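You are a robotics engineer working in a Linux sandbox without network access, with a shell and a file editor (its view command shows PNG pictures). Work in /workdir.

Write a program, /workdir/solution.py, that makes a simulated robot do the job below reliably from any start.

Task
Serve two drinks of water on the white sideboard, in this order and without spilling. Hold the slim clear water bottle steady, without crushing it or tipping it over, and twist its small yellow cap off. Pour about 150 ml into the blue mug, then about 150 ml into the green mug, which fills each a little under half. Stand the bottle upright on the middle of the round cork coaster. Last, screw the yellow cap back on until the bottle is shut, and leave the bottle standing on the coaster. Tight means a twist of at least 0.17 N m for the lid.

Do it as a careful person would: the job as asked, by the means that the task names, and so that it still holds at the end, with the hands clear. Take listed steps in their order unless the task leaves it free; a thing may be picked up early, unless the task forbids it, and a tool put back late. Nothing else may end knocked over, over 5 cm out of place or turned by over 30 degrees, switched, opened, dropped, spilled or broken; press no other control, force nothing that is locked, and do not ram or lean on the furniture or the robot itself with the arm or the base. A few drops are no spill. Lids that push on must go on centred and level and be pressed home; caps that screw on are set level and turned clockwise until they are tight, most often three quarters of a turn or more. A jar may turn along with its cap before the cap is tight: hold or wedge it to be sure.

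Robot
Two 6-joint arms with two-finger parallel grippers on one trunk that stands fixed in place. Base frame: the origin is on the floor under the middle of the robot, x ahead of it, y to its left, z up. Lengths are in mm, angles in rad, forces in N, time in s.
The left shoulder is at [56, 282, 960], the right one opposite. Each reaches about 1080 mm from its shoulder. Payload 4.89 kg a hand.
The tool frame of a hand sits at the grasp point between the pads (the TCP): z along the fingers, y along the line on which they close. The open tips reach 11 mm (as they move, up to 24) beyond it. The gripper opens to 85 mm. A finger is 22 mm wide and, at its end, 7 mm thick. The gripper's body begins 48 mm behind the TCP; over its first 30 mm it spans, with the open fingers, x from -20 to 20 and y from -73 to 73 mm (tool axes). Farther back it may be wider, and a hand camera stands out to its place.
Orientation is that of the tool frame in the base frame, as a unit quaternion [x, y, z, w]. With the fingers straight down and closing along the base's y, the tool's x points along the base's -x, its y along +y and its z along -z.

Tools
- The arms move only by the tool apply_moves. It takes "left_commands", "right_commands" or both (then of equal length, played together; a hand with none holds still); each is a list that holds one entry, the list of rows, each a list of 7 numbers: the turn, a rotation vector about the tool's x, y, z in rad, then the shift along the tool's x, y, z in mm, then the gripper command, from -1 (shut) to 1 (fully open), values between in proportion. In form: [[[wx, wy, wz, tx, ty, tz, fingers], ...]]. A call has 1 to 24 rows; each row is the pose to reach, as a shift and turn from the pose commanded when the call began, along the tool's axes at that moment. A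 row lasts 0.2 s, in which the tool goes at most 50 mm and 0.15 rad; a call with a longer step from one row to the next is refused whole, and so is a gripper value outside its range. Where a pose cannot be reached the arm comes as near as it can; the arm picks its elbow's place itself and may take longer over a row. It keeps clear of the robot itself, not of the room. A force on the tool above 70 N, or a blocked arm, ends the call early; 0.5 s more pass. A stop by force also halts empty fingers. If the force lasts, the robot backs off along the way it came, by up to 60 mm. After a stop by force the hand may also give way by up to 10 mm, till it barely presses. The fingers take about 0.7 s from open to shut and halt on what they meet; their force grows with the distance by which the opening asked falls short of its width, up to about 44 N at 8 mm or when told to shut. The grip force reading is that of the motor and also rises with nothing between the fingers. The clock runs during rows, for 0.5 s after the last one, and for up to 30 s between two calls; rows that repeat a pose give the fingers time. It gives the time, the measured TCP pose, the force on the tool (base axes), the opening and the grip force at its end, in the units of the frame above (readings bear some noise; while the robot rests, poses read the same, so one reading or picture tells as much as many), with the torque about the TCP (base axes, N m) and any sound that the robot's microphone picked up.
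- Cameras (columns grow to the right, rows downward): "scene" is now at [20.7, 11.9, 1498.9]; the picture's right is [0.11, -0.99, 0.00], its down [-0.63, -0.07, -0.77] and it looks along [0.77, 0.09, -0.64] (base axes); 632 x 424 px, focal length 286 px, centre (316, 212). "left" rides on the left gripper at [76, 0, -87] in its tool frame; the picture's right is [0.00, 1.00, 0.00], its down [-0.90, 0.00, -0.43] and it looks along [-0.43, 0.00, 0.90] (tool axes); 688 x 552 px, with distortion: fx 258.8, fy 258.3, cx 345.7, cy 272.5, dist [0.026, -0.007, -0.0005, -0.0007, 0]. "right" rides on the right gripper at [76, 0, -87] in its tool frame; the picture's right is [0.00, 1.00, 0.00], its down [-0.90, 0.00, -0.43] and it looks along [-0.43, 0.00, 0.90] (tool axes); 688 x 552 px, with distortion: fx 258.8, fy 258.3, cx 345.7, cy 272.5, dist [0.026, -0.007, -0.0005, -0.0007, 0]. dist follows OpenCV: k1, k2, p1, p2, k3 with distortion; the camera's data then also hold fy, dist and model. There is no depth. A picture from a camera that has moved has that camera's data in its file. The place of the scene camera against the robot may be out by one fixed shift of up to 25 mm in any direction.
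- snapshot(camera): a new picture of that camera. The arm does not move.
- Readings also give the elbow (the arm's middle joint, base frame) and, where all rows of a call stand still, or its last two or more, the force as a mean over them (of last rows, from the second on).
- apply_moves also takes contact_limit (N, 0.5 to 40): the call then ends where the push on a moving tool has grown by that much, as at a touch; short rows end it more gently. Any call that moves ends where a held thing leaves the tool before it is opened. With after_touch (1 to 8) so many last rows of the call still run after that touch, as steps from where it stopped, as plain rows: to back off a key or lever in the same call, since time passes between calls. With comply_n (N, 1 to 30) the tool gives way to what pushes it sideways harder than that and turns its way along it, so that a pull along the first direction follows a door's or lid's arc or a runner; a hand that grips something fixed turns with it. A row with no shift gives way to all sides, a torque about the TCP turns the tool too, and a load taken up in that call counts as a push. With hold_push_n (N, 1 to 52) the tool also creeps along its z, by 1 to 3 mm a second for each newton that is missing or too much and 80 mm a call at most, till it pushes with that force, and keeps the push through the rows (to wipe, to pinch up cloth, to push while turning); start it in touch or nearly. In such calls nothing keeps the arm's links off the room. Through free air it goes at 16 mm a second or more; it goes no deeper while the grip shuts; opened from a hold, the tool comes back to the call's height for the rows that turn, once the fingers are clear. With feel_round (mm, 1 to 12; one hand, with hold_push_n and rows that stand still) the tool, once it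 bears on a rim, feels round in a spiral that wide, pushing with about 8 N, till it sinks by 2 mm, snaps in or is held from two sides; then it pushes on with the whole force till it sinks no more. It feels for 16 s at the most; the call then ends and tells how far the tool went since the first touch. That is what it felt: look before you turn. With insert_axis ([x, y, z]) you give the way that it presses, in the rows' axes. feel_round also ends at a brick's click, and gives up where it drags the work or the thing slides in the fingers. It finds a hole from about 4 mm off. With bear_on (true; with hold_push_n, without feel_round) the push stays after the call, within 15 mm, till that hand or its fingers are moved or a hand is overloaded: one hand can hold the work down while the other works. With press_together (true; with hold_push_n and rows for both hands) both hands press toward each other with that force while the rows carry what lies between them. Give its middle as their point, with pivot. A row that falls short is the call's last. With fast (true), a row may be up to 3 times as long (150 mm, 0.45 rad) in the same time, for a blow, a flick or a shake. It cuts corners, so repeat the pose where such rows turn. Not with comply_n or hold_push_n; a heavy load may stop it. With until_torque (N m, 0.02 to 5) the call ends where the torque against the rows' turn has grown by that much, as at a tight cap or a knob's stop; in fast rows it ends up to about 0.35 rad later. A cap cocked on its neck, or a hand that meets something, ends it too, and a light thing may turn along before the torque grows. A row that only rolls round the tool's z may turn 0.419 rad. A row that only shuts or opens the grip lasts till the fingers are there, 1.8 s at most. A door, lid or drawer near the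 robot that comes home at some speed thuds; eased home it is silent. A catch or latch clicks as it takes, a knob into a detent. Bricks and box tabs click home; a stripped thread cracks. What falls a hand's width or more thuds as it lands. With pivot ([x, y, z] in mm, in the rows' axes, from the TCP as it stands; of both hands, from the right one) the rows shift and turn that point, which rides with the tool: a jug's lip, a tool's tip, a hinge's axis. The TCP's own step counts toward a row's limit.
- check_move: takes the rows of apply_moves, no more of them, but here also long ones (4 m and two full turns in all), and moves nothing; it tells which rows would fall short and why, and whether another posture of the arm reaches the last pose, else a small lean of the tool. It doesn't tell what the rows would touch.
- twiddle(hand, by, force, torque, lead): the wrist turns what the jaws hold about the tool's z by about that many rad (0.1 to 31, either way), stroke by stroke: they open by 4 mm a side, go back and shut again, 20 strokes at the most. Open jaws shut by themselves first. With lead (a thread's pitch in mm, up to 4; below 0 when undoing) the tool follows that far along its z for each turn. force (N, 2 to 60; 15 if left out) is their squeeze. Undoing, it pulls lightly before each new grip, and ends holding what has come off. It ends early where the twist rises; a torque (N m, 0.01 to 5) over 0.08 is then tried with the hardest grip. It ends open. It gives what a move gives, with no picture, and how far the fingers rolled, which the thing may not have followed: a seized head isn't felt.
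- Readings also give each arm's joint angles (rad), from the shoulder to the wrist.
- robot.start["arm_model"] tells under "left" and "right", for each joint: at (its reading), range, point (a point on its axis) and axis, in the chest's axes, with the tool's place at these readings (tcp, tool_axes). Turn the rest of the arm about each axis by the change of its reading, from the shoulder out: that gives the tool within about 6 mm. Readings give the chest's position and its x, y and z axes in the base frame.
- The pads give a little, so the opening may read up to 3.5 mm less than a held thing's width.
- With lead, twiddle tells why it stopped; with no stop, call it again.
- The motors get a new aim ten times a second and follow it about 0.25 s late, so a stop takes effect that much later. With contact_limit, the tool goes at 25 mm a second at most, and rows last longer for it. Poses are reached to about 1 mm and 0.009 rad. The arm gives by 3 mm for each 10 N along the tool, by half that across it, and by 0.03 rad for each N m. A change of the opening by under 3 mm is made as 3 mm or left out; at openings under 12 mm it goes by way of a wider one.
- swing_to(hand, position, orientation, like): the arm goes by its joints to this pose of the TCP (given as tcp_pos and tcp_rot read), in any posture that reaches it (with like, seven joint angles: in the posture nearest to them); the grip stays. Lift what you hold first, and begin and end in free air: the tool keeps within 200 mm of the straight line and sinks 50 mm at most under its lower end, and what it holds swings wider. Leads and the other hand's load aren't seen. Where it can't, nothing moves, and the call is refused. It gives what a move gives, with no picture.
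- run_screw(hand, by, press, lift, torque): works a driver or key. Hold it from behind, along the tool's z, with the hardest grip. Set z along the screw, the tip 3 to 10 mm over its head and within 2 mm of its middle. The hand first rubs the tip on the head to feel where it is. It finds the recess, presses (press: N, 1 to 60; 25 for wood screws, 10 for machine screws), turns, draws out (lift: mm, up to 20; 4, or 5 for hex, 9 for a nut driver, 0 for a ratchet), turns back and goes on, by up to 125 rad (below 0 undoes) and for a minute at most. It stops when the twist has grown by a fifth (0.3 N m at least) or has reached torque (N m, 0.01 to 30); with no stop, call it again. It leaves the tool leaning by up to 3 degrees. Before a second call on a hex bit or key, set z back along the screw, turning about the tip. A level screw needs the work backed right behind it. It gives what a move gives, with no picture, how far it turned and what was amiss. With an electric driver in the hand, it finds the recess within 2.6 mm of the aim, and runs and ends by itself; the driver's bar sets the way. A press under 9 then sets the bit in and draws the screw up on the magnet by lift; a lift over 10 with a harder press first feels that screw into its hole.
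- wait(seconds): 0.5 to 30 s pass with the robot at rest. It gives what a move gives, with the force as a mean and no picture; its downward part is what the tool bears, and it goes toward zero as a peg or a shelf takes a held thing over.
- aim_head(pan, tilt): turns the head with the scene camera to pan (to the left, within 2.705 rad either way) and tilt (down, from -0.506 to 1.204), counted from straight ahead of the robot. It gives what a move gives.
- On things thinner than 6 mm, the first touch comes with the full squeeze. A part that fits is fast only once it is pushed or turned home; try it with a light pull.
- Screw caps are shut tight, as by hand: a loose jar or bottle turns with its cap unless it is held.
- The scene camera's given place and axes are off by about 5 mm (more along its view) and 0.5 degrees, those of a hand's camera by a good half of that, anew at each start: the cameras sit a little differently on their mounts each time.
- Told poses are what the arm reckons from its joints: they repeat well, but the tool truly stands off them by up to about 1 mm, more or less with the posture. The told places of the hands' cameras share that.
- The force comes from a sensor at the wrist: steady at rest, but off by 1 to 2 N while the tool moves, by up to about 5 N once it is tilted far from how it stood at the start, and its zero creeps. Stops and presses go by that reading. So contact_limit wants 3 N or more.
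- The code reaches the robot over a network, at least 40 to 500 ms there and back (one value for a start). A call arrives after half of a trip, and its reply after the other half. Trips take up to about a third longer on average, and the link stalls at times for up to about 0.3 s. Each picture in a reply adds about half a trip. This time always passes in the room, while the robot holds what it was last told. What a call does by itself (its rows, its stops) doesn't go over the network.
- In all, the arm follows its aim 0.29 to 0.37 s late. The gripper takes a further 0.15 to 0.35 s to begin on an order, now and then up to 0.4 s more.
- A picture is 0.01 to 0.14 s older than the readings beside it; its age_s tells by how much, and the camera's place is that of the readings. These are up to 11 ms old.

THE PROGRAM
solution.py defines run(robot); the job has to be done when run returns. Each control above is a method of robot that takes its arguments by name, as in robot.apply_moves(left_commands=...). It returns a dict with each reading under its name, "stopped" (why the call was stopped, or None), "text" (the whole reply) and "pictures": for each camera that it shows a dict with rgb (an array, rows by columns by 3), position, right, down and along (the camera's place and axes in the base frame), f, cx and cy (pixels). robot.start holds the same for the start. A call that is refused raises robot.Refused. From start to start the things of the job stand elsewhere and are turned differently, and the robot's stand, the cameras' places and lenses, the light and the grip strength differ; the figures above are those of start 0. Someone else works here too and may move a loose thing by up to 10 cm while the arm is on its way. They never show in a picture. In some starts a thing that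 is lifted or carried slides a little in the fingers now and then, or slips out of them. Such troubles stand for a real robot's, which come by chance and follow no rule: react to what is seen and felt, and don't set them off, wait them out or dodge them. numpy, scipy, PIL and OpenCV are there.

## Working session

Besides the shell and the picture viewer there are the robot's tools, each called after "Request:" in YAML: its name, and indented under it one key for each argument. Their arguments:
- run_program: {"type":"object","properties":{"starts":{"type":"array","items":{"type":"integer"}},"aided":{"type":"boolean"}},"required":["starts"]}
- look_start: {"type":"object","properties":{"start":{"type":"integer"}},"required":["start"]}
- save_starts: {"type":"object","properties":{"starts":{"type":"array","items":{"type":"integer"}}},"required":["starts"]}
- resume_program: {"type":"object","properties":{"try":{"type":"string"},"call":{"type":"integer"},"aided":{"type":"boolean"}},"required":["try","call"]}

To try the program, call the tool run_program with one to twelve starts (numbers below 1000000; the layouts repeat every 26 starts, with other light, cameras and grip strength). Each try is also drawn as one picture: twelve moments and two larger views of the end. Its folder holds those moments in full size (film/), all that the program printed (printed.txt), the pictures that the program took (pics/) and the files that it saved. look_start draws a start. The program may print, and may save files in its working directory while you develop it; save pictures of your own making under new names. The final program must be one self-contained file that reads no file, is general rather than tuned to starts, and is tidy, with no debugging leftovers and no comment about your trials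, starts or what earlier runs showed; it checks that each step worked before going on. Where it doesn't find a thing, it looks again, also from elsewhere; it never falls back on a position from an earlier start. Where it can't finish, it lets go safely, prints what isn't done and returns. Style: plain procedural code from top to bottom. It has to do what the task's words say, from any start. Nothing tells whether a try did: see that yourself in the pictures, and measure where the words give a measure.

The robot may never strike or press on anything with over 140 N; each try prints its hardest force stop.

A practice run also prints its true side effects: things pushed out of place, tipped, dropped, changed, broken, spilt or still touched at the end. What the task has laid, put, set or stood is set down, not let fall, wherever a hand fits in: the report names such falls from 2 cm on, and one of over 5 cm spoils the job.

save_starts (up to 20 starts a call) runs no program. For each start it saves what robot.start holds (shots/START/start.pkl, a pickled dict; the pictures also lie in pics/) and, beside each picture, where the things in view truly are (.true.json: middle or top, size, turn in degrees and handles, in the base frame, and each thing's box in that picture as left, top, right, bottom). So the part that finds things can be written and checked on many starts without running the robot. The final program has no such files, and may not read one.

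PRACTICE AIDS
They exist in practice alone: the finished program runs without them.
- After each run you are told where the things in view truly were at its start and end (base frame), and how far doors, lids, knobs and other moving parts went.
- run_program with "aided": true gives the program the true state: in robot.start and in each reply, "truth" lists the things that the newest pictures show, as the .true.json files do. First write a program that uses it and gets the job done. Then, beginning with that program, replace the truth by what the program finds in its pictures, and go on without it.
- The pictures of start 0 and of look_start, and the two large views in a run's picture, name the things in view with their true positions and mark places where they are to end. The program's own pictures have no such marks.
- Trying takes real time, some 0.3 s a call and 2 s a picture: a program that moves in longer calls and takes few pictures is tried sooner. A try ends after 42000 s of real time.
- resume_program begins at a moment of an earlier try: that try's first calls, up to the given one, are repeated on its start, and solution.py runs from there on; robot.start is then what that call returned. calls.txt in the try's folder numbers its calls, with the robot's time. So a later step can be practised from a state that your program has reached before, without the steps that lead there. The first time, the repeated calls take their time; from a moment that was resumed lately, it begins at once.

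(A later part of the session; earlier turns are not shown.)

Request:
run_program:
  starts: [26,3,38,43]
  aided: true

```text
start 26: the program ran to its end; ended at 239 s after 133 calls; force stops 0; side effects: water is still touched; water/cap is still touched; picture: runs/013_start26/film.png
truly, at the start (base frame, mm): still water bottle middle [723.0, 71.0, 931.0], turned 88.0 degrees; mug middle [912.0, 233.0, 872.0], turned -156.0 degrees; mug middle [925.0, -143.0, 872.0], turned 79.0 degrees; coaster middle [751.0, -55.0, 828.0], turned -15.0 degrees; lid middle [723.0, 71.0, 1035.0], turned 88.0 degrees
truly, at the end (base frame, mm): still water bottle middle [751.0, -54.0, 937.0], turned 79.0 degrees; mug middle [912.0, 233.0, 872.0], turned -156.0 degrees; mug middle [925.0, -143.0, 872.0], turned 79.0 degrees; coaster middle [751.0, -55.0, 828.0], turned -15.0 degrees; lid middle [730.0, -77.0, 1069.0], turned -73.0 degrees; spray bottle middle [982.0, 11.0, 959.0], turned -85.0 degrees; spray bottle trigger middle [979.0, 48.0, 1050.0], turned to -0.0 degrees (shut 0.0, open 20.0); lid middle [1077.0, -161.0, 932.0], turned -80.0 degrees; tea tin middle [1077.0, -161.0, 881.0], turned -80.0 degrees
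truly, parts that move: spray bottle trigger turns from 0 (shut) to 20 (open) degrees: -0 at the start, -0 to -0 on the way, -0 at the end; top sideboard drawer slides from 0 (shut) to 338 (open) mm: 0 at the start, 0 to 0 on the way, 0 at the end
FAIL RuntimeError("the bottle's neck is not to be seen") ['close_bottle', 'need']

start 3: the program ran to its end; ended at 204 s after 124 calls; force stops 0; side effects: water is still touched; water/cap is still touched; picture: runs/013_start3/film.png
truly, at the start (base frame, mm): still water bottle middle [801.0, 274.0, 919.0], turned -3.0 degrees; mug middle [900.0, 113.0, 860.0], turned 110.0 degrees; mug middle [781.0, -152.0, 860.0], turned -69.0 degrees; coaster middle [670.0, -291.0, 815.0], turned -107.0 degrees; lid middle [801.0, 274.0, 1022.0], turned -3.0 degrees
truly, at the end (base frame, mm): still water bottle middle [938.0, 187.0, 928.0], turned -10.0 degrees; mug middle [900.0, 113.0, 860.0], turned 110.0 degrees; mug middle [781.0, -152.0, 860.0], turned -69.0 degrees; coaster middle [670.0, -291.0, 815.0], turned -107.0 degrees; lid middle [589.0, -268.0, 1222.0], turned 139.0 degrees; spray bottle trigger middle [949.0, -26.0, 1038.0], turned to -0.0 degrees (shut 0.0, open 20.0); spray bottle middle [946.0, -63.0, 947.0], turned -95.0 degrees; lid middle [946.0, -174.0, 920.0], turned -90.0 degrees; tea tin middle [946.0, -174.0, 869.0], turned -90.0 degrees
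truly, parts that move: spray bottle trigger turns from 0 (shut) to 20 (open) degrees: -0 at the start, -0 to -0 on the way, -0 at the end
FAIL RuntimeError("the bottle can't be brought over the blue mug") ['pour', 'aim_at_mug']

start 38: the program ran to its end; ended at 216 s after 114 calls; force stops 0; side effects: water is still touched; water/cap is still touched; picture: runs/013_start38/film.png
truly, at the start (base frame, mm): still water bottle middle [930.0, 1.0, 919.0], turned 83.0 degrees; mug middle [798.0, -79.0, 860.0], turned 177.0 degrees; mug middle [766.0, -243.0, 860.0], turned 33.0 degrees; coaster middle [643.0, -565.0, 816.0], turned 141.0 degrees
truly, at the end (base frame, mm): still water bottle middle [685.0, -315.0, 928.0], turned 88.0 degrees; mug middle [798.0, -79.0, 860.0], turned 177.0 degrees; mug middle [766.0, -243.0, 860.0], turned 33.0 degrees; coaster middle [643.0, -565.0, 816.0], turned 141.0 degrees; lid middle [588.0, -268.0, 1221.0], turned -97.0 degrees; lid middle [898.0, -414.0, 920.0], turned -91.0 degrees; tea tin middle [898.0, -414.0, 869.0], turned -91.0 degrees; spray bottle middle [913.0, -186.0, 948.0], turned -96.0 degrees; teapot middle [834.0, -628.0, 872.0], turned -96.0 degrees; teapot lid middle [833.0, -631.0, 942.0], turned -96.0 degrees; top sideboard drawer middle [688.0, -543.0, 638.0], slid to 0.0 (shut 0.0, open 338.0); sugar bowl lid middle [678.0, -702.0, 850.0], turned -6.0 degrees; sugar bowl middle [678.0, -702.0, 845.0], turned -6.0 degrees
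truly, parts that move: spray bottle trigger turns from 0 (shut) to 20 (open) degrees: -0 at the start, -0 to -0 on the way, -0 at the end; top sideboard drawer slides from 0 (shut) to 338 (open) mm: 0 at the start, 0 to 0 on the way, 0 at the end
FAIL RuntimeError('the green mug is not to be seen') ['pour', 'aim_at_mug', 'look_again', 'need']

start 43: the program ran to its end; ended at 256 s after 127 calls; force stops 0; side effects: water is still touched; water/cap is still touched; picture: runs/013_start43/film.png
truly, at the start (base frame, mm): still water bottle middle [685.0, 441.0, 930.0], turned -127.0 degrees; mug middle [803.0, 301.0, 871.0], turned -168.0 degrees; mug middle [790.0, 140.0, 871.0], turned -131.0 degrees; coaster middle [868.0, -11.0, 827.0], turned 13.0 degrees; lid middle [685.0, 441.0, 1034.0], turned -127.0 degrees
truly, at the end (base frame, mm): still water bottle middle [835.0, 402.0, 941.0], turned -142.0 degrees; mug middle [803.0, 301.0, 871.0], turned -168.0 degrees; mug middle [790.0, 140.0, 871.0], turned -131.0 degrees; coaster middle [868.0, -11.0, 827.0], turned 13.0 degrees; lid middle [588.0, -268.0, 1222.0], turned -2.0 degrees; spray bottle trigger middle [962.0, 173.0, 1049.0], turned to -0.0 degrees (shut 0.0, open 20.0); spray bottle middle [966.0, 137.0, 959.0], turned -84.0 degrees; lid middle [990.0, 14.0, 931.0], turned -79.0 degrees; tea tin middle [990.0, 14.0, 880.0], turned -79.0 degrees
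truly, parts that move: spray bottle trigger turns from 0 (shut) to 20 (open) degrees: -0 at the start, -0 to -0 on the way, -0 at the end; top sideboard drawer slides from 0 (shut) to 338 (open) mm: 0 at the start, 0 to 0 on the way, 0 at the end
FAIL RuntimeError("the bottle can't be brought over the blue mug") ['pour', 'aim_at_mug']
```

```bash
cd /workdir && ls && wc -l src/*
```

```text
dev
pics
runs
shots
solution.py
src
start0
  102 src/a_head.py
   47 src/b_geom.py
  226 src/c_vision.py
  184 src/d_plan.py
  134 src/e_move.py
   77 src/f_look.py
  139 src/g_bottle.py
   62 src/h_pour.py
  132 src/i_cap.py
   33 src/j_main.py
 1136 total
```

```bash
cd /workdir && cat src/a_*.py src/b_*.py src/c_*.py
```

```text
"""Serve two drinks of water from a screw-cap bottle.

One hand holds the bottle from the side and pours, the other works the cap from above.
Lengths are in mm, angles in rad, forces in N and volumes in ml, in the base frame.
"""
import itertools
import re

import cv2
import numpy as np
from scipy.ndimage import map_coordinates
from scipy.optimize import least_squares
from scipy.spatial.transform import Rotation, Slerp

UP = np.array([0.0, 0.0, 1.0])
SIDE = {"left": 1.0, "right": -1.0}
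OTHER = {"left": "right", "right": "left"}

DRINK = 150.0
POUR_RATE = 36.0
AIM_TILT = 0.8
TIGHT = 0.25

# The things of the job.
MUGS = ("blue mug", "green mug")
MUG_RADIUS, MUG_HEIGHT = 39.0, 95.0
COASTER_HEIGHT = 6.0
CAP_SEAT = 203.3
LIP_HEIGHT, LIP_RADIUS = 213.0, 10.9
BOTTLE_INSIDE = ((2, 4, 12, 128, 140, 188, LIP_HEIGHT), (1, 26, 31.4, 31.4, 29, LIP_RADIUS, LIP_RADIUS))
BOTTLE_GRAMS = 25.0
GRIP_HEIGHT = 112.0
STANDOFF = 70.0

# The room that each thing takes up, as cylinders: shift toward the handle, radius, height.
BULK = {
    "blue mug": [(0, 39, 95), (48, 12, 88), (66, 12, 84)],
    "green mug": [(0, 39, 95), (48, 12, 88), (66, 12, 84)],
    "coaster": [(0, 50, 6)],
    "cap": [(0, 16, 13)],
}

# The coloured part of each thing: its colour, then the heights and the radii of its lower edge,
# of the two ends of its straight side and of its upper edge.
LOOKS = {
    "blue mug": ("blue", (3.0, 22.0, 68.0, 97.0), (35.4, 35.8, 37.2, 39.0)),
    "green mug": ("green", (3.0, 22.0, 68.0, 97.0), (35.4, 35.8, 37.2, 39.0)),
    "coaster": ("cork", (1.0, 3.0, 5.0, 6.0), (49.3, 49.3, 49.3, 49.3)),
    "shut bottle": ("yellow", (197.6, 205.0, 211.0, 216.2), (15.0, 15.7, 15.7, 14.7)),
    "open bottle": ("yellow", (197.6, 198.5, 200.5, 201.9), (14.9, 14.9, 14.9, 14.6)),
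    "cap": ("yellow", (0.3, 2.0, 8.0, 12.7), (15.7, 15.7, 15.7, 14.7)),
}

# Boxes in the frame of the sideboard's top (x toward the wall, y to the left, from its front left
# corner): middle x and y, half sizes along x and y, rounding, height.
BOARD_DEPTH = 450
BOARD = [225, -750, 225, 750, 0, 0]
WALL = [550, 0, 100, 2000, 0, 2000]
TEA_CORNER = [[345, -1030, 105, 465, 0, 150], [280, -1125, 170, 375, 0, 70],
              [265, -1185, 185, 315, 0, 290]]

# The spray bottle and the tin: colour, points that show it, and the last four figures of a box.
CLUTTER = [
    ("teal", [[-26, y, z] for y in range(-40, 41, 16) for z in (20, 45, 70)]
     + [[0, y, z] for y in (-10, 0, 10) for z in (205, 212, 219)], [12, 42, 22, 275]),
    ("pink", [[x, y, z] for x in (-34, 0, 34) for y in (-34, 0, 34) for z in (8, 60, 110)],
     [28, 28, 18, 118]),
]

# Straight edges of one half of the open gripper that its own camera sees (tool frame).
GRIPPER_EDGES = np.array([
    [[-10.71, 42.59, -26.08], [-10.75, 42.59, 3.16]],
    [[10.83, 7.99, -49.31], [10.80, 14.95, -49.30]],
    [[11.04, -0.42, -51.60], [10.76, 6.06, -49.76]],
    [[17.33, 20.12, -60.53], [17.38, 29.70, -49.35]],
    [[17.70, 38.46, -57.24], [17.94, 31.61, -65.23]],
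    [[-11.01, 59.41, -57.46], [-10.69, 60.77, -45.35]],
    [[12.64, 73.01, -44.14], [12.69, 71.65, -54.48]],
    [[9.70, 45.34, 8.76], [10.52, 50.10, 7.88]],
])

# The arms.
SHOULDER = {"left": np.array([60.0, 420.0, 960.0]), "right": np.array([60.0, -420.0, 960.0])}
UPPER_ARM, FOREARM, ARM_OFFSET, WRIST_LINK, HAND_LENGTH = 425.0, 392.0, 133.5, 100.0, 242.0

# Balls (x, y, z, radius) that cover a hand, in its tool frame, and the bottle, from its foot.
HAND_BALLS = np.array(
    [[0, side * y, z, radius] for side in (-1, 1) for y, z, radius in
     ((46, 2, 13), (50, -22, 15), (61, -47, 14), (46, -70, 16), (25, -60, 19))]
    + [[-36, y, z, 27] for y in (-14, 14) for z in (-88, -110)]
    + [[0, 0, z, 42] for z in (-98, -125, -155, -185, -215)]
    + [[0, 0, -242, 58], [76, 0, -97, 23]], float)
BOTTLE_BALLS = np.array(
    [[10, y, z, 10] for y, z in ((-23, 0), (23, 0), (0, -23), (0, 23))]
    + [[x, 0, 0, radius] for x, radius in
       ((32, 33), (55, 33), (78, 33), (101, 33), (125, 33), (152, 25), (175, 17), (199, 17))], float)

# Places from which the left hand's camera overlooks the sideboard: position, yaw, lean.
# The right hand's are their mirror images.
LOOKOUTS = [([580, 270, 1240], -0.3, 0.45), ([730, 210, 1240], -0.1, 0.1),
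            ([700, 430, 1240], -0.3, 0.25), ([560, 150, 1270], 0.0, 0.45)]
SAFE_HEIGHT = 370.0


# ---------------------------------------------------------------- geometry

def heading(yaw):
    return np.stack([np.cos(yaw), np.sin(yaw), np.zeros_like(yaw, dtype=float)], -1)


def bearing(v):
    return np.arctan2(v[..., 1], v[..., 0])


def flat_distance(points, other):
    return np.linalg.norm((points - other)[..., :2], axis=-1)


def wrap(angle):
    return (angle + np.pi) % (2 * np.pi) - np.pi


def rotation(vector):
    return Rotation.from_rotvec(vector).as_matrix()


def turn_between(axes, other):
    """The turn from some axes to others, as a rotation vector in the first."""
    return Rotation.from_matrix(axes.T @ other).as_rotvec()


def level_hand(yaw):
    """Fingers level and pointing along yaw, with the camera on top."""
    ahead = heading(yaw)
    return np.stack([UP + 0 * ahead, np.cross(ahead, UP), ahead], -1)


def down_hand(yaw, lean=0.0):
    """Fingers down and leaning along yaw, with the camera behind them."""
    return level_hand(yaw + np.pi) @ rotation([0.0, -np.pi / 2 - lean, 0.0])


def grid(*axes):
    return np.stack(np.meshgrid(*axes, indexing="ij"), -1).reshape(-1, len(axes)).astype(float)


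def around(point, reach, step, heights=(0,)):
    span = np.arange(-reach, reach + 0.1, step)
    return point + grid(span, span, heights)


# ---------------------------------------------------------------- seeing

def project(view, points):
    local = (points - view["position"]) @ view["axes"]
    depth = np.maximum(local[..., 2], 1e-3)
    x, y = local[..., 0] / depth, local[..., 1] / depth
    k1, k2, p1, p2, k3 = view["dist"]
    x, y = np.clip(x, -3, 3), np.clip(y, -3, 3)
    r2 = np.minimum(x * x + y * y, 4.0)
    gain = 1 + k1 * r2 + k2 * r2 ** 2 + k3 * r2 ** 3
    u = x * gain + 2 * p1 * x * y + p2 * (r2 + 2 * x * x)
    v = y * gain + 2 * p2 * x * y + p1 * (r2 + 2 * y * y)
    return np.stack([view["cx"] + view["f"] * u, view["cy"] + view["fy"] * v], -1)


def sample(image, pixels):
    return map_coordinates(image, [pixels[..., 1] - 0.5, pixels[..., 0] - 0.5], order=1)


def normals_of(lines):
    """Unit normals of polylines whose points run along the last axis but one."""
    along = np.gradient(lines, axis=-2)
    along /= np.linalg.norm(along, axis=-1, keepdims=True) + 1e-9
    return np.stack([along[..., 1], -along[..., 0]], -1)


def falling_edges(image, pixels, normals, reach):
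    """The place and the size of the steepest fall of the image along each normal."""
    steps = np.arange(-reach - 1, reach + 1.01, 0.25)
    profile = sample(image, pixels[:, None] + steps[:, None] * normals[:, None])
    fall = profile[:, :-8] - profile[:, 8:]
    near = abs(np.arange(fall.shape[1]) - fall.argmax(1)[:, None]) < 10
    weight = np.clip(fall - 0.6 * fall.max(1)[:, None], 0, None) * near + 1e-9
    shift = (weight * steps[4:-4]).sum(1) / weight.sum(1)
    return pixels + normals * shift[:, None], fall.max(1)


def shifted(view, mount):
    """The view with its camera shifted and turned along the camera's own axes."""
    return dict(view, position=view["position"] + view["axes"] @ mount[:3],
                axes=view["axes"] @ rotation(mount[3:] / 100))


def as_view(picture):
    """A picture with its camera's axes and its colours relative to the white of the room."""
    rgb = cv2.GaussianBlur(picture["rgb"].astype(np.float32), (0, 0), 0.8)
    grey = rgb.mean(2)
    low, high = np.percentile(grey, [60, 92])
    white = np.median(rgb[(grey >= low) & (grey <= high)], axis=0)
    axes = np.column_stack([picture["right"], picture["down"], picture["along"]])
    return dict(picture, rgb=rgb / white, axes=axes)


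def fit_mount(view, position, axes):
    """How a hand's camera sits off its told place, from its view of the open fingers."""
    edges = np.concatenate([GRIPPER_EDGES, GRIPPER_EDGES[:, ::-1] * [1, -1, 1]])
    points = position + np.linspace(edges[:, 0], edges[:, 1], 7, axis=1) @ axes.T
    normals = normals_of(project(view, points)).reshape(-1, 2)
    points = points.reshape(-1, 3)
    dark = 1 - view["rgb"].mean(2)
    shifts = grid(np.arange(-7, 8), np.arange(-7, 8), np.arange(-12, 13))
    pixels = project(view, points - (shifts @ view["axes"].T)[:, None])
    contrast = sample(dark, pixels - 4 * normals) - sample(dark, pixels + 4 * normals)
    mount = np.r_[shifts[contrast.sum(1).argmax()], 0, 0, 0]
    for reach in (7, 4, 3):
        seen, size = falling_edges(dark, project(shifted(view, mount), points), normals, reach)

        def misfit(m):
            off = ((project(shifted(view, m), points) - seen) * normals).sum(1)
            return np.r_[off[size > 0.15], 0.3 * m / [3, 3, 4, 0.4, 0.4, 0.4]]

        mount = least_squares(misfit, mount, loss="soft_l1", f_scale=0.3).x
    agreeing = (abs(misfit(mount)[:-6]) < 0.7).sum() / len(points)
    return mount if agreeing > 0.6 else None


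def colour_maps(view, colour):
    """How much of a colour each pixel has, and the mask of the pixels that count as it."""
    if colour not in view:
        r, g, b = np.moveaxis(view["rgb"], 2, 0)
        if colour == "blue":
            amount, least, hue = b - (r + g) / 2, 0.25, b > 1.2 * g
        elif colour == "green":
            amount, least, hue = g - np.maximum(r, b), 0.15, g > 1.25 * b
        elif colour == "teal":
            amount, least, hue = np.minimum(g, b) - r, 0.2, (g < 1.25 * b) & (b < 1.25 * g)
        elif colour == "pink":
            amount, least, hue = r - g, 0.15, (b > 0.95 * g) & (g > 0.38 * r)
        else:
            amount, hue = np.minimum(r, 1.3 * g) - b, (g > 1.15 * b) & (g > 0.5 * r) & (r > 0.8 * g)
            least = 0.45 if colour == "yellow" else 0.2
        amount = amount / (view["rgb"].max(2) + 0.1)
        view[colour] = amount, (hue & (amount > least)).astype(np.float32)
    return view[colour]


def outline(view, feet, name):
    """Pixels and outward normals round the coloured part of a thing standing at each foot."""
    _, heights, radii = LOOKS[name]
    low, wall, high = heights[0], np.linspace(*heights[1:3], 9), heights[3]
    to_camera = view["position"] - feet
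    half = np.arccos(np.minimum(radii[0] / np.linalg.norm(to_camera[:, :2], axis=1), 0.9))[:, None]
    t = np.linspace(-0.8, 0.8, 14)
    far = (name not in MUGS) & (to_camera[:, 2:] > high)
    parts = [(t * half, low), (np.where(far, np.pi + t * (np.pi - half), -t * half), high),
             (half + 0 * wall, wall), (-half + 0 * wall, wall[::-1])]
    lines = []
    for angle, height in parts:
        radius = np.interp(height, heights, radii)[..., None]
        spokes = radius * heading(bearing(to_camera)[:, None] + angle)
        lines.append(project(view, feet[:, None] + spokes + np.multiply.outer(height, UP)))
    return np.concatenate(lines, 1), -np.concatenate([normals_of(line) for line in lines], 1)


def outline_contrast(view, feet, name):
    """For each foot, how well the colour fills the outline and ends at it (1 at best)."""
    colour, heights, radii = LOOKS[name]
    mask = colour_maps(view, colour)[1]
    middles = feet + UP * np.mean(heights)
    likely = sample(cv2.dilate(mask, np.ones((41, 41))), project(view, middles)) > 0
    contrast = np.zeros(len(feet))
    if likely.any():
        pixels, normals = outline(view, feet[likely], name)
        scale = view["f"] / np.linalg.norm(middles[likely] - view["position"], axis=1)
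        step = normals * scale[:, None, None] * radii[0] / 10
        inside = np.maximum(sample(mask, pixels - step), sample(mask, pixels - 2 * step))
        contrast[likely] = (inside - sample(mask, pixels + 2 * step + normals)).mean(1)
    return contrast


def fit_outline(views, foot, name, free_height):
    """Refine a foot by the colour's edges. Also gives the share of the outline that fits."""
    start = foot
    for reach in (8, 4, 3):
        found = []
        for view in views:
            amount, mask = colour_maps(view, LOOKS[name][0])
            pixels, normals = (part[0] for part in outline(view, foot[None], name))
            seen, size = falling_edges(amount, pixels, normals, reach)
            good = (size > 0.03) & (sample(mask, seen - 2.5 * normals) > 0.2)
            found.append((view, seen, normals, good))

        def misfits(p):
            return [((outline(view, p[None], name)[0][0] - seen) * normals).sum(1)[good]
                    for view, seen, normals, good in found]

        free = np.array([1.0, 1.0, free_height])
        fit = least_squares(lambda d: np.concatenate(misfits(start + d * free) + [0.02 * d]),
                            foot - start, loss="soft_l1", f_scale=0.3)
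        foot = start + fit.x * free
    return foot, max((abs(off) < 2.5).sum() for off in misfits(foot)) / len(pixels)


def find(views, name, feet, free_height=False):
    """The foot of a thing, searched for among the given places, or None."""
    contrast = np.array([outline_contrast(view, feet, name) for view in views])
    best = contrast.sum(0).argmax()
    showing = [view for view, value in zip(views, contrast[:, best]) if value > 0.4]
    if not showing:
        return None
    foot, share = fit_outline(showing, feet[best], name, free_height)
    return foot if share >= 0.55 else None


def find_rim(view, name, foot):
    """The foot of a mug from the near edge of its rim, seen from close by, or None."""
    mask = colour_maps(view, LOOKS[name][0])[1]
    angles = bearing(view["position"] - foot) + np.linspace(-1.3, 1.3, 50)
    feet = around(foot, 12, 0.5)
    pixels = project(view, feet[:, None] + (MUG_RADIUS - 1.5) * heading(angles) + UP * MUG_HEIGHT)
    step = normals_of(pixels)
    contrast = (sample(mask, pixels + 2 * step) - sample(mask, pixels - 2 * step)).sum(1)
    return feet[contrast > 0.9 * contrast.max()].mean(0) if contrast.max() > 15 else None


def find_by_colour(views, colour, patches):
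    """Which of several sets of points shows a colour best, and the share of it that does."""
    shares = np.array([sample(colour_maps(view, colour)[1], project(view, patches)).mean(1)
                       for view in views])
    best = shares.sum(0).argmax()
    return best, shares[:, best].max()


def find_handle(views, name, foot):
    """The direction in which a mug's handle points."""
    ways = heading(np.arange(0, 2 * np.pi, 0.1))
    bow = np.linspace(-1.3, 1.3, 15)[:, None]
    points = foot + (44 + 28 * np.cos(bow)) * ways[:, None] + (53 + 27 * np.sin(bow)) * UP
    body = foot + (MUG_RADIUS + 2) * ways + np.array([0, MUG_HEIGHT])[:, None, None] * UP
    votes = np.zeros(len(ways))
    for view in views:
        evidence = colour_maps(view, LOOKS[name][0])[1] - 0.3
        hull = cv2.convexHull(project(view, body).reshape(-1, 2).astype(np.int32))
        votes += sample(cv2.fillConvexPoly(evidence, hull, 0), project(view, points)).mean(1)
    return ways[votes.argmax()]


def find_sideboard(views, height):
    """The front left corner and the axes of the sideboard's top, from its straight edges."""
    ahead, across, deep = np.arange(400, 1350, 5), np.arange(-500, 800, 5), BOARD_DEPTH // 5
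    flat = grid(ahead, across, [height]).reshape(len(ahead), len(across), 3)
    fits = []
    for yaw in np.arange(-0.3, 0.3, 0.008):
        axes = rotation(UP * yaw)
        tops = np.log([0.15 + sample(view["rgb"][..., 1], project(view, flat @ axes.T))
                       for view in views])
        long_edges = np.minimum(abs(np.gradient(tops, axis=1)), 0.05).mean((0, 2))
        pairs = long_edges[:-deep] + long_edges[deep:]
        front = pairs.argmax()
        ends = np.minimum(abs(np.gradient(tops[:, front:front + deep], axis=2)), 0.05).mean((0, 1))
        left = ((ends - np.roll(ends, 4)) * (across > 0)).argmax()
        fits.append((pairs[front], axes @ flat[front, left], axes))
    return max(fits, key=lambda fit: fit[0])[1:]


def find_clutter(views, corner, axes):
    """Boxes round the coloured things that stand along the wall."""
    places = grid(np.arange(BOARD_DEPTH / 2, BOARD_DEPTH - 20, 4), np.arange(-750, 0, 4), [0])
    boxes = []
    for colour, marks, size in CLUTTER:
        best, share = find_by_colour(views, colour, corner + (places[:, None] + marks) @ axes.T)
        if share > 0.25:
            boxes.append([*places[best, :2], *size])
    return boxes
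```

```bash
cd /workdir && cat src/d_*.py src/e_*.py
```

```text
# ---------------------------------------------------------------- planning

def is_level(axes):
    return axes[..., 2, 2] > -0.5


def arm_posture(hand, positions, axes):
    """The joint angles for tool poses, and the reach to spare (below 0: out of reach)."""
    side, fingers = SIDE[hand], axes[..., 2]
    flip = np.where(is_level(axes), -1.0, 1.0)
    wrist = positions - HAND_LENGTH * fingers - SHOULDER[hand]
    radius = np.linalg.norm(wrist[..., :2], axis=-1)
    yaw = bearing(wrist) + side * np.arcsin(np.minimum(ARM_OFFSET / radius, 1))
    across = heading(yaw + np.pi / 2)
    link = np.cross(fingers, across)
    sine = np.linalg.norm(link, axis=-1)
    link = link * (flip / sine)[..., None]
    end = wrist - WRIST_LINK * link
    out, up = (end * heading(yaw)).sum(-1), end[..., 2]
    stretch = np.hypot(out, up)
    cosine = (stretch ** 2 - UPPER_ARM ** 2 - FOREARM ** 2) / (2 * UPPER_ARM * FOREARM)
    elbow = np.arccos(np.clip(cosine, -1, 1))
    lift = np.arctan2(out, up) - np.arctan2(np.sin(elbow), UPPER_ARM / FOREARM + np.cos(elbow))
    pitch = lift + elbow + np.arctan2(link[..., 2], (link * heading(yaw)).sum(-1))
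    bend = flip * np.arccos(-side * (fingers * across).sum(-1))
    roll = -side * np.arctan2((link * axes[..., 1]).sum(-1), -(link * axes[..., 0]).sum(-1))
    spare = np.min([UPPER_ARM + FOREARM - stretch, radius - 250, 300 * (sine - 0.4)], axis=0)
    return np.stack([-side * yaw, lift, 0 * lift, elbow, pitch, bend, roll], -1), spare


def on_board(job, points):
    return (points - job["corner"]) @ job["board axes"]


def board_places(job, ahead, across):
    return job["corner"] + grid(ahead, across, [0]) @ job["board axes"].T


def gaps(job, positions, axes, balls):
    """For each pose, ball and obstacle: how far the ball's middle is beside it and above it."""
    boxes = [BOARD, WALL, *TEA_CORNER, *job["clutter"]]
    for name, foot in job["places"].items():
        for shift, radius, height in BULK.get(name, []):
            x, y, _ = on_board(job, foot + shift * job["handles"].get(name, 0))
            boxes.append([x, y, 0, 0, radius, height])
    boxes = np.array(boxes)
    middles = on_board(job, positions[..., None, :] + balls[:, :3] @ np.swapaxes(axes, -1, -2))
    outside = np.maximum(abs(middles[..., None, :2] - boxes[:, :2]) - boxes[:, 2:4], 0)
    beside = np.hypot(outside[..., 0], outside[..., 1]) - boxes[:, 4]
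    return np.maximum(beside, 0), middles[..., 2:] - boxes[:, 5]


def room_at(job, hand, positions, axes, balls):
    """For each pose, the least of the reach to spare and the gaps to things on the sideboard."""
    beside, above = gaps(job, positions, axes, balls)
    gap = np.hypot(beside, np.maximum(above, 0))[..., 1:] - balls[:, 3:]
    return np.minimum(gap.min((-1, -2)), arm_posture(hand, positions, axes)[1])


def lift_needed(job, positions, axes, balls, margin):
    """For each pose, how far it has to rise to clear everything by a margin."""
    beside, above = gaps(job, positions, axes, balls)
    overlap = (balls[:, 3:] + margin) ** 2 - beside ** 2
    return np.where(overlap > 0, np.sqrt(abs(overlap)) - above, -np.inf).max((-1, -2))


def laden_balls(foot):
    """The balls of a hand and of the bottle that it holds with its foot at this place."""
    return np.vstack([HAND_BALLS, BOTTLE_BALLS + [*foot, 0]])


def plan_side_grip(job, hand, foot):
    """The yaw at which a level hand best gets to and from a standing bottle, and its room."""
    turns = np.linspace(-1, 1, 41)
    yaws = bearing(foot - SHOULDER[hand]) + turns
    backs = np.linspace(0, STANDOFF, 3)[:, None, None] * heading(yaws)
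    room = room_at(job, hand, foot + UP * GRIP_HEIGHT - backs, level_hand(yaws), HAND_BALLS).min(0)
    best = (np.minimum(room, 30) - 8 * abs(turns)).argmax()
    return yaws[best], room[best]


def cap_grip(foot, yaw, lean):
    """The pose in which the finger tips hold a cap whose lower edge is at this foot."""
    axes = down_hand(yaw, lean)
    return foot + UP * (2.5 + 11 * np.sin(lean)) - 22 * axes[..., 2], axes


def room_over_cap(job, foot, lean=0.0, half_stroke=np.pi):
    yaws = bearing(foot - SHOULDER["right"]) + np.linspace(-half_stroke, half_stroke, 9)
    return room_at(job, "right", *cap_grip(foot + UP * 10, yaws, lean), HAND_BALLS).min()


def plan_twist(job, foot):
    """The least lean, and half a stroke, with which the right hand can turn a cap there."""
    for lean, half_stroke in ((0.0, 1.5), (0.2, 0.8), (0.3, 0.7), (0.4, 0.6), (0.52, 0.5)):
        if min(room_over_cap(job, foot + UP * rise, lean, half_stroke) for rise in (-10, 30)) > 6:
            return lean, half_stroke
    raise RuntimeError("the right hand can't reach the top of the bottle")


def free_spot(job, near, room_for):
    """A bare spot on the front of the sideboard, near a point, that leaves the hands room."""
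    spots = board_places(job, np.arange(60, 241, 30), np.arange(-750, -59, 30))
    bare = gaps(job, spots, np.eye(3), np.zeros((1, 4)))[0][..., 1:].min((-1, -2)) - 35
    room = np.minimum(bare, [room_for(spot) for spot in spots])
    best = (np.minimum(room, 30) - 0.02 * np.linalg.norm(spots - near, axis=1)).argmax()
    need(room[best] > 3, "there is no free spot on the sideboard")
    return spots[best]


def plan_route(job, goal, goal_axes):
    """Poses that carry the upright bottle to a pose, low and round things or else over them."""
    hand = job["holder"]
    start, start_axes = tool_pose(job, hand)
    balls = laden_balls(job["hold"])
    ends, end_axes = np.array([start, goal]), np.array([start_axes, goal_axes])
    wanted = min(room_at(job, hand, ends + UP * 10, end_axes, balls).min(), 20)
    turns = wrap(bearing(end_axes[..., 2]) - bearing(ends - SHOULDER[hand]))
    vias = board_places(job, np.arange(40, 341, 60), np.arange(-760, -39, 60))
    vias = np.vstack([ends.mean(0), vias])
    flat = np.concatenate([np.linspace(start, vias, 16)[:-1], np.linspace(vias, goal, 16)])
    flat[..., 2] = job["corner"][2] - job["hold"][0]
    gone = np.linalg.norm(np.diff(flat, axis=0, prepend=flat[:1]), axis=2).cumsum(0) + 1e-6
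    axes = level_hand(bearing(flat - SHOULDER[hand]) + np.interp(gone / gone[-1], [0, 1], turns))
    routes = []
    for height in (28, 75, 125, 170):
        path = flat + UP * height
        room = room_at(job, hand, path, axes, balls).min(0)
        cost = gone[-1] + 3 * height + 100 * np.maximum(wanted - room, 0)
        best = cost.argmin()
        routes.append((cost[best], room[best], list(zip(path[:, best], axes[:, best]))))
    _, room, poses = min(routes, key=lambda route: route[0])
    need(room > 1, "there is no clear way for the bottle")
    return poses + [(goal, goal_axes)]


def water_left(tilt, head):
    """What the tilted bottle holds when the water stands so high above the low point of its lip."""
    along = np.arange(0.5, LIP_HEIGHT)
    radius = np.interp(along, *BOTTLE_INSIDE)
    shore = LIP_RADIUS + ((along - LIP_HEIGHT) * np.cos(tilt) - head) / np.sin(tilt)
    angle = 2 * np.arccos(np.clip(shore / radius, -1, 1))
    return (radius ** 2 * (angle - np.sin(angle))).sum() / 2000


def tilt_for(water, rate):
    """The tilt at which a bottle with this much water runs at a rate (ml/s), as over a weir."""
    tilts = np.linspace(1.9, 0.5, 141)
    return np.interp(water, [water_left(tilt, np.sqrt(rate / 0.318)) for tilt in tilts], tilts)


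def pour_poses(job, name, yaw, way, tilts, margin=9.0):
    """Poses that tilt the bottle sideways to a mug, its lip as low as can be, and their heights."""
    steps = np.linspace(0, 1.8, 46)
    upright = level_hand(yaw)
    lip = job["hold"] + [LIP_HEIGHT, way * LIP_RADIUS, 0]

    def at_rim(angles):
        axes = upright @ rotation(np.outer(way * angles, [0, 0, 1]))
        back = np.outer(np.interp(angles, [0, 0.8], [80, 12]), way * upright[:, 1])
        return job["places"][name] + UP * MUG_HEIGHT - back - axes @ lip, axes

    lifts = lift_needed(job, *at_rim(steps), laden_balls(job["hold"]), margin)
    lifts = np.interp(tilts, steps, np.maximum.accumulate(lifts[::-1])[::-1])
    positions, axes = at_rim(np.asarray(tilts))
    return positions + np.outer(lifts, UP), axes, lifts


def plan_pour(job, name):
    """The yaw of the hand and the way of its roll that give the water the shortest fall."""
    hand = job["holder"]
    tilts = [0, 0.4, 0.8, tilt_for(job["water"], 0), tilt_for(job["water"] - DRINK, POUR_RATE)]
    plans = []
    for turn, way in grid(np.linspace(-1, 1, 41), [-1, 1]):
        yaw = bearing(job["places"][name] - SHOULDER[hand]) + turn
        positions, axes, lifts = pour_poses(job, name, yaw, way, tilts)
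        roomy_lifts = pour_poses(job, name, yaw, way, tilts, 22.0)[2]
        spare = arm_posture(hand, positions, axes)[1].min()
        if spare > 4 and lifts[-1] < 90:
            cost = lifts[3:].sum() + 0.1 * (lifts + roomy_lifts).sum() + 10 * abs(turn)
            plans.append((cost - 0.5 * min(spare, 30), yaw, way))
    return min(plans)[1:] if plans else None


# ---------------------------------------------------------------- moving

def need(condition, trouble):
    if not condition:
        raise RuntimeError(trouble)


def reading(job, hand, name):
    return np.array(job["now"][f"{hand}_{name}"])


def tool_pose(job, hand):
    axes = Rotation.from_quat(reading(job, hand, "tcp_rot")).as_matrix()
    return reading(job, hand, "tcp_pos"), axes


def is_holding(job, hand):
    return reading(job, hand, "finger_gap") > job["opening"][hand] + 1.2


def steps_to(position, axes, goal, goal_axes):
    """The fewest rows that lead from one pose to another."""
    turn = turn_between(axes, goal_axes)
    count = int(max(np.linalg.norm(goal - position) / 49, np.linalg.norm(turn) / 0.145)) + 1
    return [(position + (goal - position) * part, axes @ rotation(turn * part))
            for part in np.arange(1, count + 1) / count]


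def play(job, hand, poses, **options):
    """Move through poses, one to a row. Gives the reason if the move was stopped.

    A stop for a lost load doesn't count while the fingers show that they still hold it.
    """
    poses = list(poses)
    for _ in range(40):
        position, axes = tool_pose(job, hand)
        poses = steps_to(position, axes, *poses[0]) + poses[1:]
        rows = [[*turn_between(axes, a), *(p - position) @ axes, job["opening"][hand] / 42.5 - 1]
                for p, a in poses[:24]]
        options[f"{hand}_commands"] = [np.round(rows, 6).tolist()]
        job["now"] = job["robot"].apply_moves(**options)
        stopped = job["now"]["stopped"]
        alarm = re.search(r"row (\d+) \((\w+) hand\): the held thing left", stopped or "")
        if stopped and not (alarm and (is_holding(job, alarm[2]) or job["opening"][alarm[2]] > 60)):
            return stopped
        poses = poses[max(int(alarm[1]) - 1, 1) if alarm else 24:]
        if not poses:
            return None
    return stopped


def travel(job, hand, poses, pace=1.0):
    """Move smoothly through poses, and make sure that the hand arrives."""
    positions, axes = (np.array(part) for part in zip(tool_pose(job, hand), *poses))
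    turns = Rotation.from_matrix(axes)
    rows = np.maximum(np.linalg.norm(np.diff(positions, axis=0), axis=1) / 45,
                      (turns[:-1].inv() * turns[1:]).magnitude() / 0.14) / pace
    marks = np.r_[0, np.cumsum(rows + 1e-6)]
    calls = int(marks[-1] // 21) + 1
    speeds = np.tile(np.convolve(np.ones(int(marks[-1] / calls) + 1), [1, 1, 1]), calls)
    times = np.minimum(np.cumsum(speeds) / speeds.sum(), 1) * marks[-1]
    path = np.column_stack([np.interp(times, marks, column) for column in positions.T])
    stopped = play(job, hand, zip(path, Slerp(marks, turns)(times).as_matrix()))
    need(not stopped, stopped)
    need(np.linalg.norm(tool_pose(job, hand)[0] - path[-1]) < 8, f"the {hand} hand fell short")


def settle(job, hand, position, axes):
    """Go to a nearby pose as exactly as the arm can."""
    for _ in range(4):
        travel(job, hand, [(position, axes)], 0.4)
        if np.linalg.norm(tool_pose(job, hand)[0] - position) < 0.7:
            break


def aloft(job, position):
    return np.r_[position[:2], max(position[2], job["corner"][2] + SAFE_HEIGHT)]


def within_reach(hand, position, axes):
    """The pose, drawn in toward the shoulder until the arm can take it."""
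    inward = -heading(bearing(position - SHOULDER[hand]))
    places = position + np.outer(np.arange(0, 150, 5), inward)
    return places[(arm_posture(hand, places, axes)[1] > 10).argmax()], axes


def hop(job, hand, position, axes):
    """Go to a pose by way of the free air above everything on the sideboard."""
    here, here_axes = tool_pose(job, hand)
    travel(job, hand, [within_reach(hand, aloft(job, here), here_axes),
                       within_reach(hand, aloft(job, position), axes), (position, axes)])


def lookout(hand, number):
    position, yaw, lean = LOOKOUTS[number]
    return np.multiply(position, [1, SIDE[hand], 1]), down_hand(yaw * SIDE[hand], lean)


def rest(job, hand, level=False):
    """Take an empty hand to its place of rest, with its fingers level or pointing down."""
    down = lookout(hand, 0)
    poses = {False: down, True: (down[0] + [60, 60 * SIDE[hand], 0], level_hand(-0.2 * SIDE[hand]))}
    was_level = bool(is_level(tool_pose(job, hand)[1]))
    hop(job, hand, *poses[was_level])
    if was_level != level:
        position, axes = poses[level]
        job["now"] = job["robot"].swing_to(
            hand=hand, position=position.tolist(),
            orientation=Rotation.from_matrix(axes).as_quat().tolist(),
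            like=arm_posture(hand, position, axes)[0].tolist())


def set_fingers(job, hand, opening):
    job["opening"][hand] = opening
    play(job, hand, [tool_pose(job, hand)] * 3)


def lower_to_touch(job, hand, depth, force):
    position, axes = tool_pose(job, hand)
    poses = [(position - UP * down, axes) for down in np.linspace(0, depth, 25)[1:]]
    need(play(job, hand, poses, contact_limit=force), f"the {hand} hand felt nothing under its load")


def load_on(job, hand):
    """What a hand bears, as a mean over small moves, each of which unsettles the sensor anew."""
    position, axes = tool_pose(job, hand)
    loads = []
    for _ in range(6):
        play(job, hand, [(position + 2 * UP, axes)] + [(position, axes)] * 2)
        job["now"] = job["robot"].wait(seconds=0.5)
        loads.append(-reading(job, hand, "mean force")[2])
    return np.mean(loads)
```

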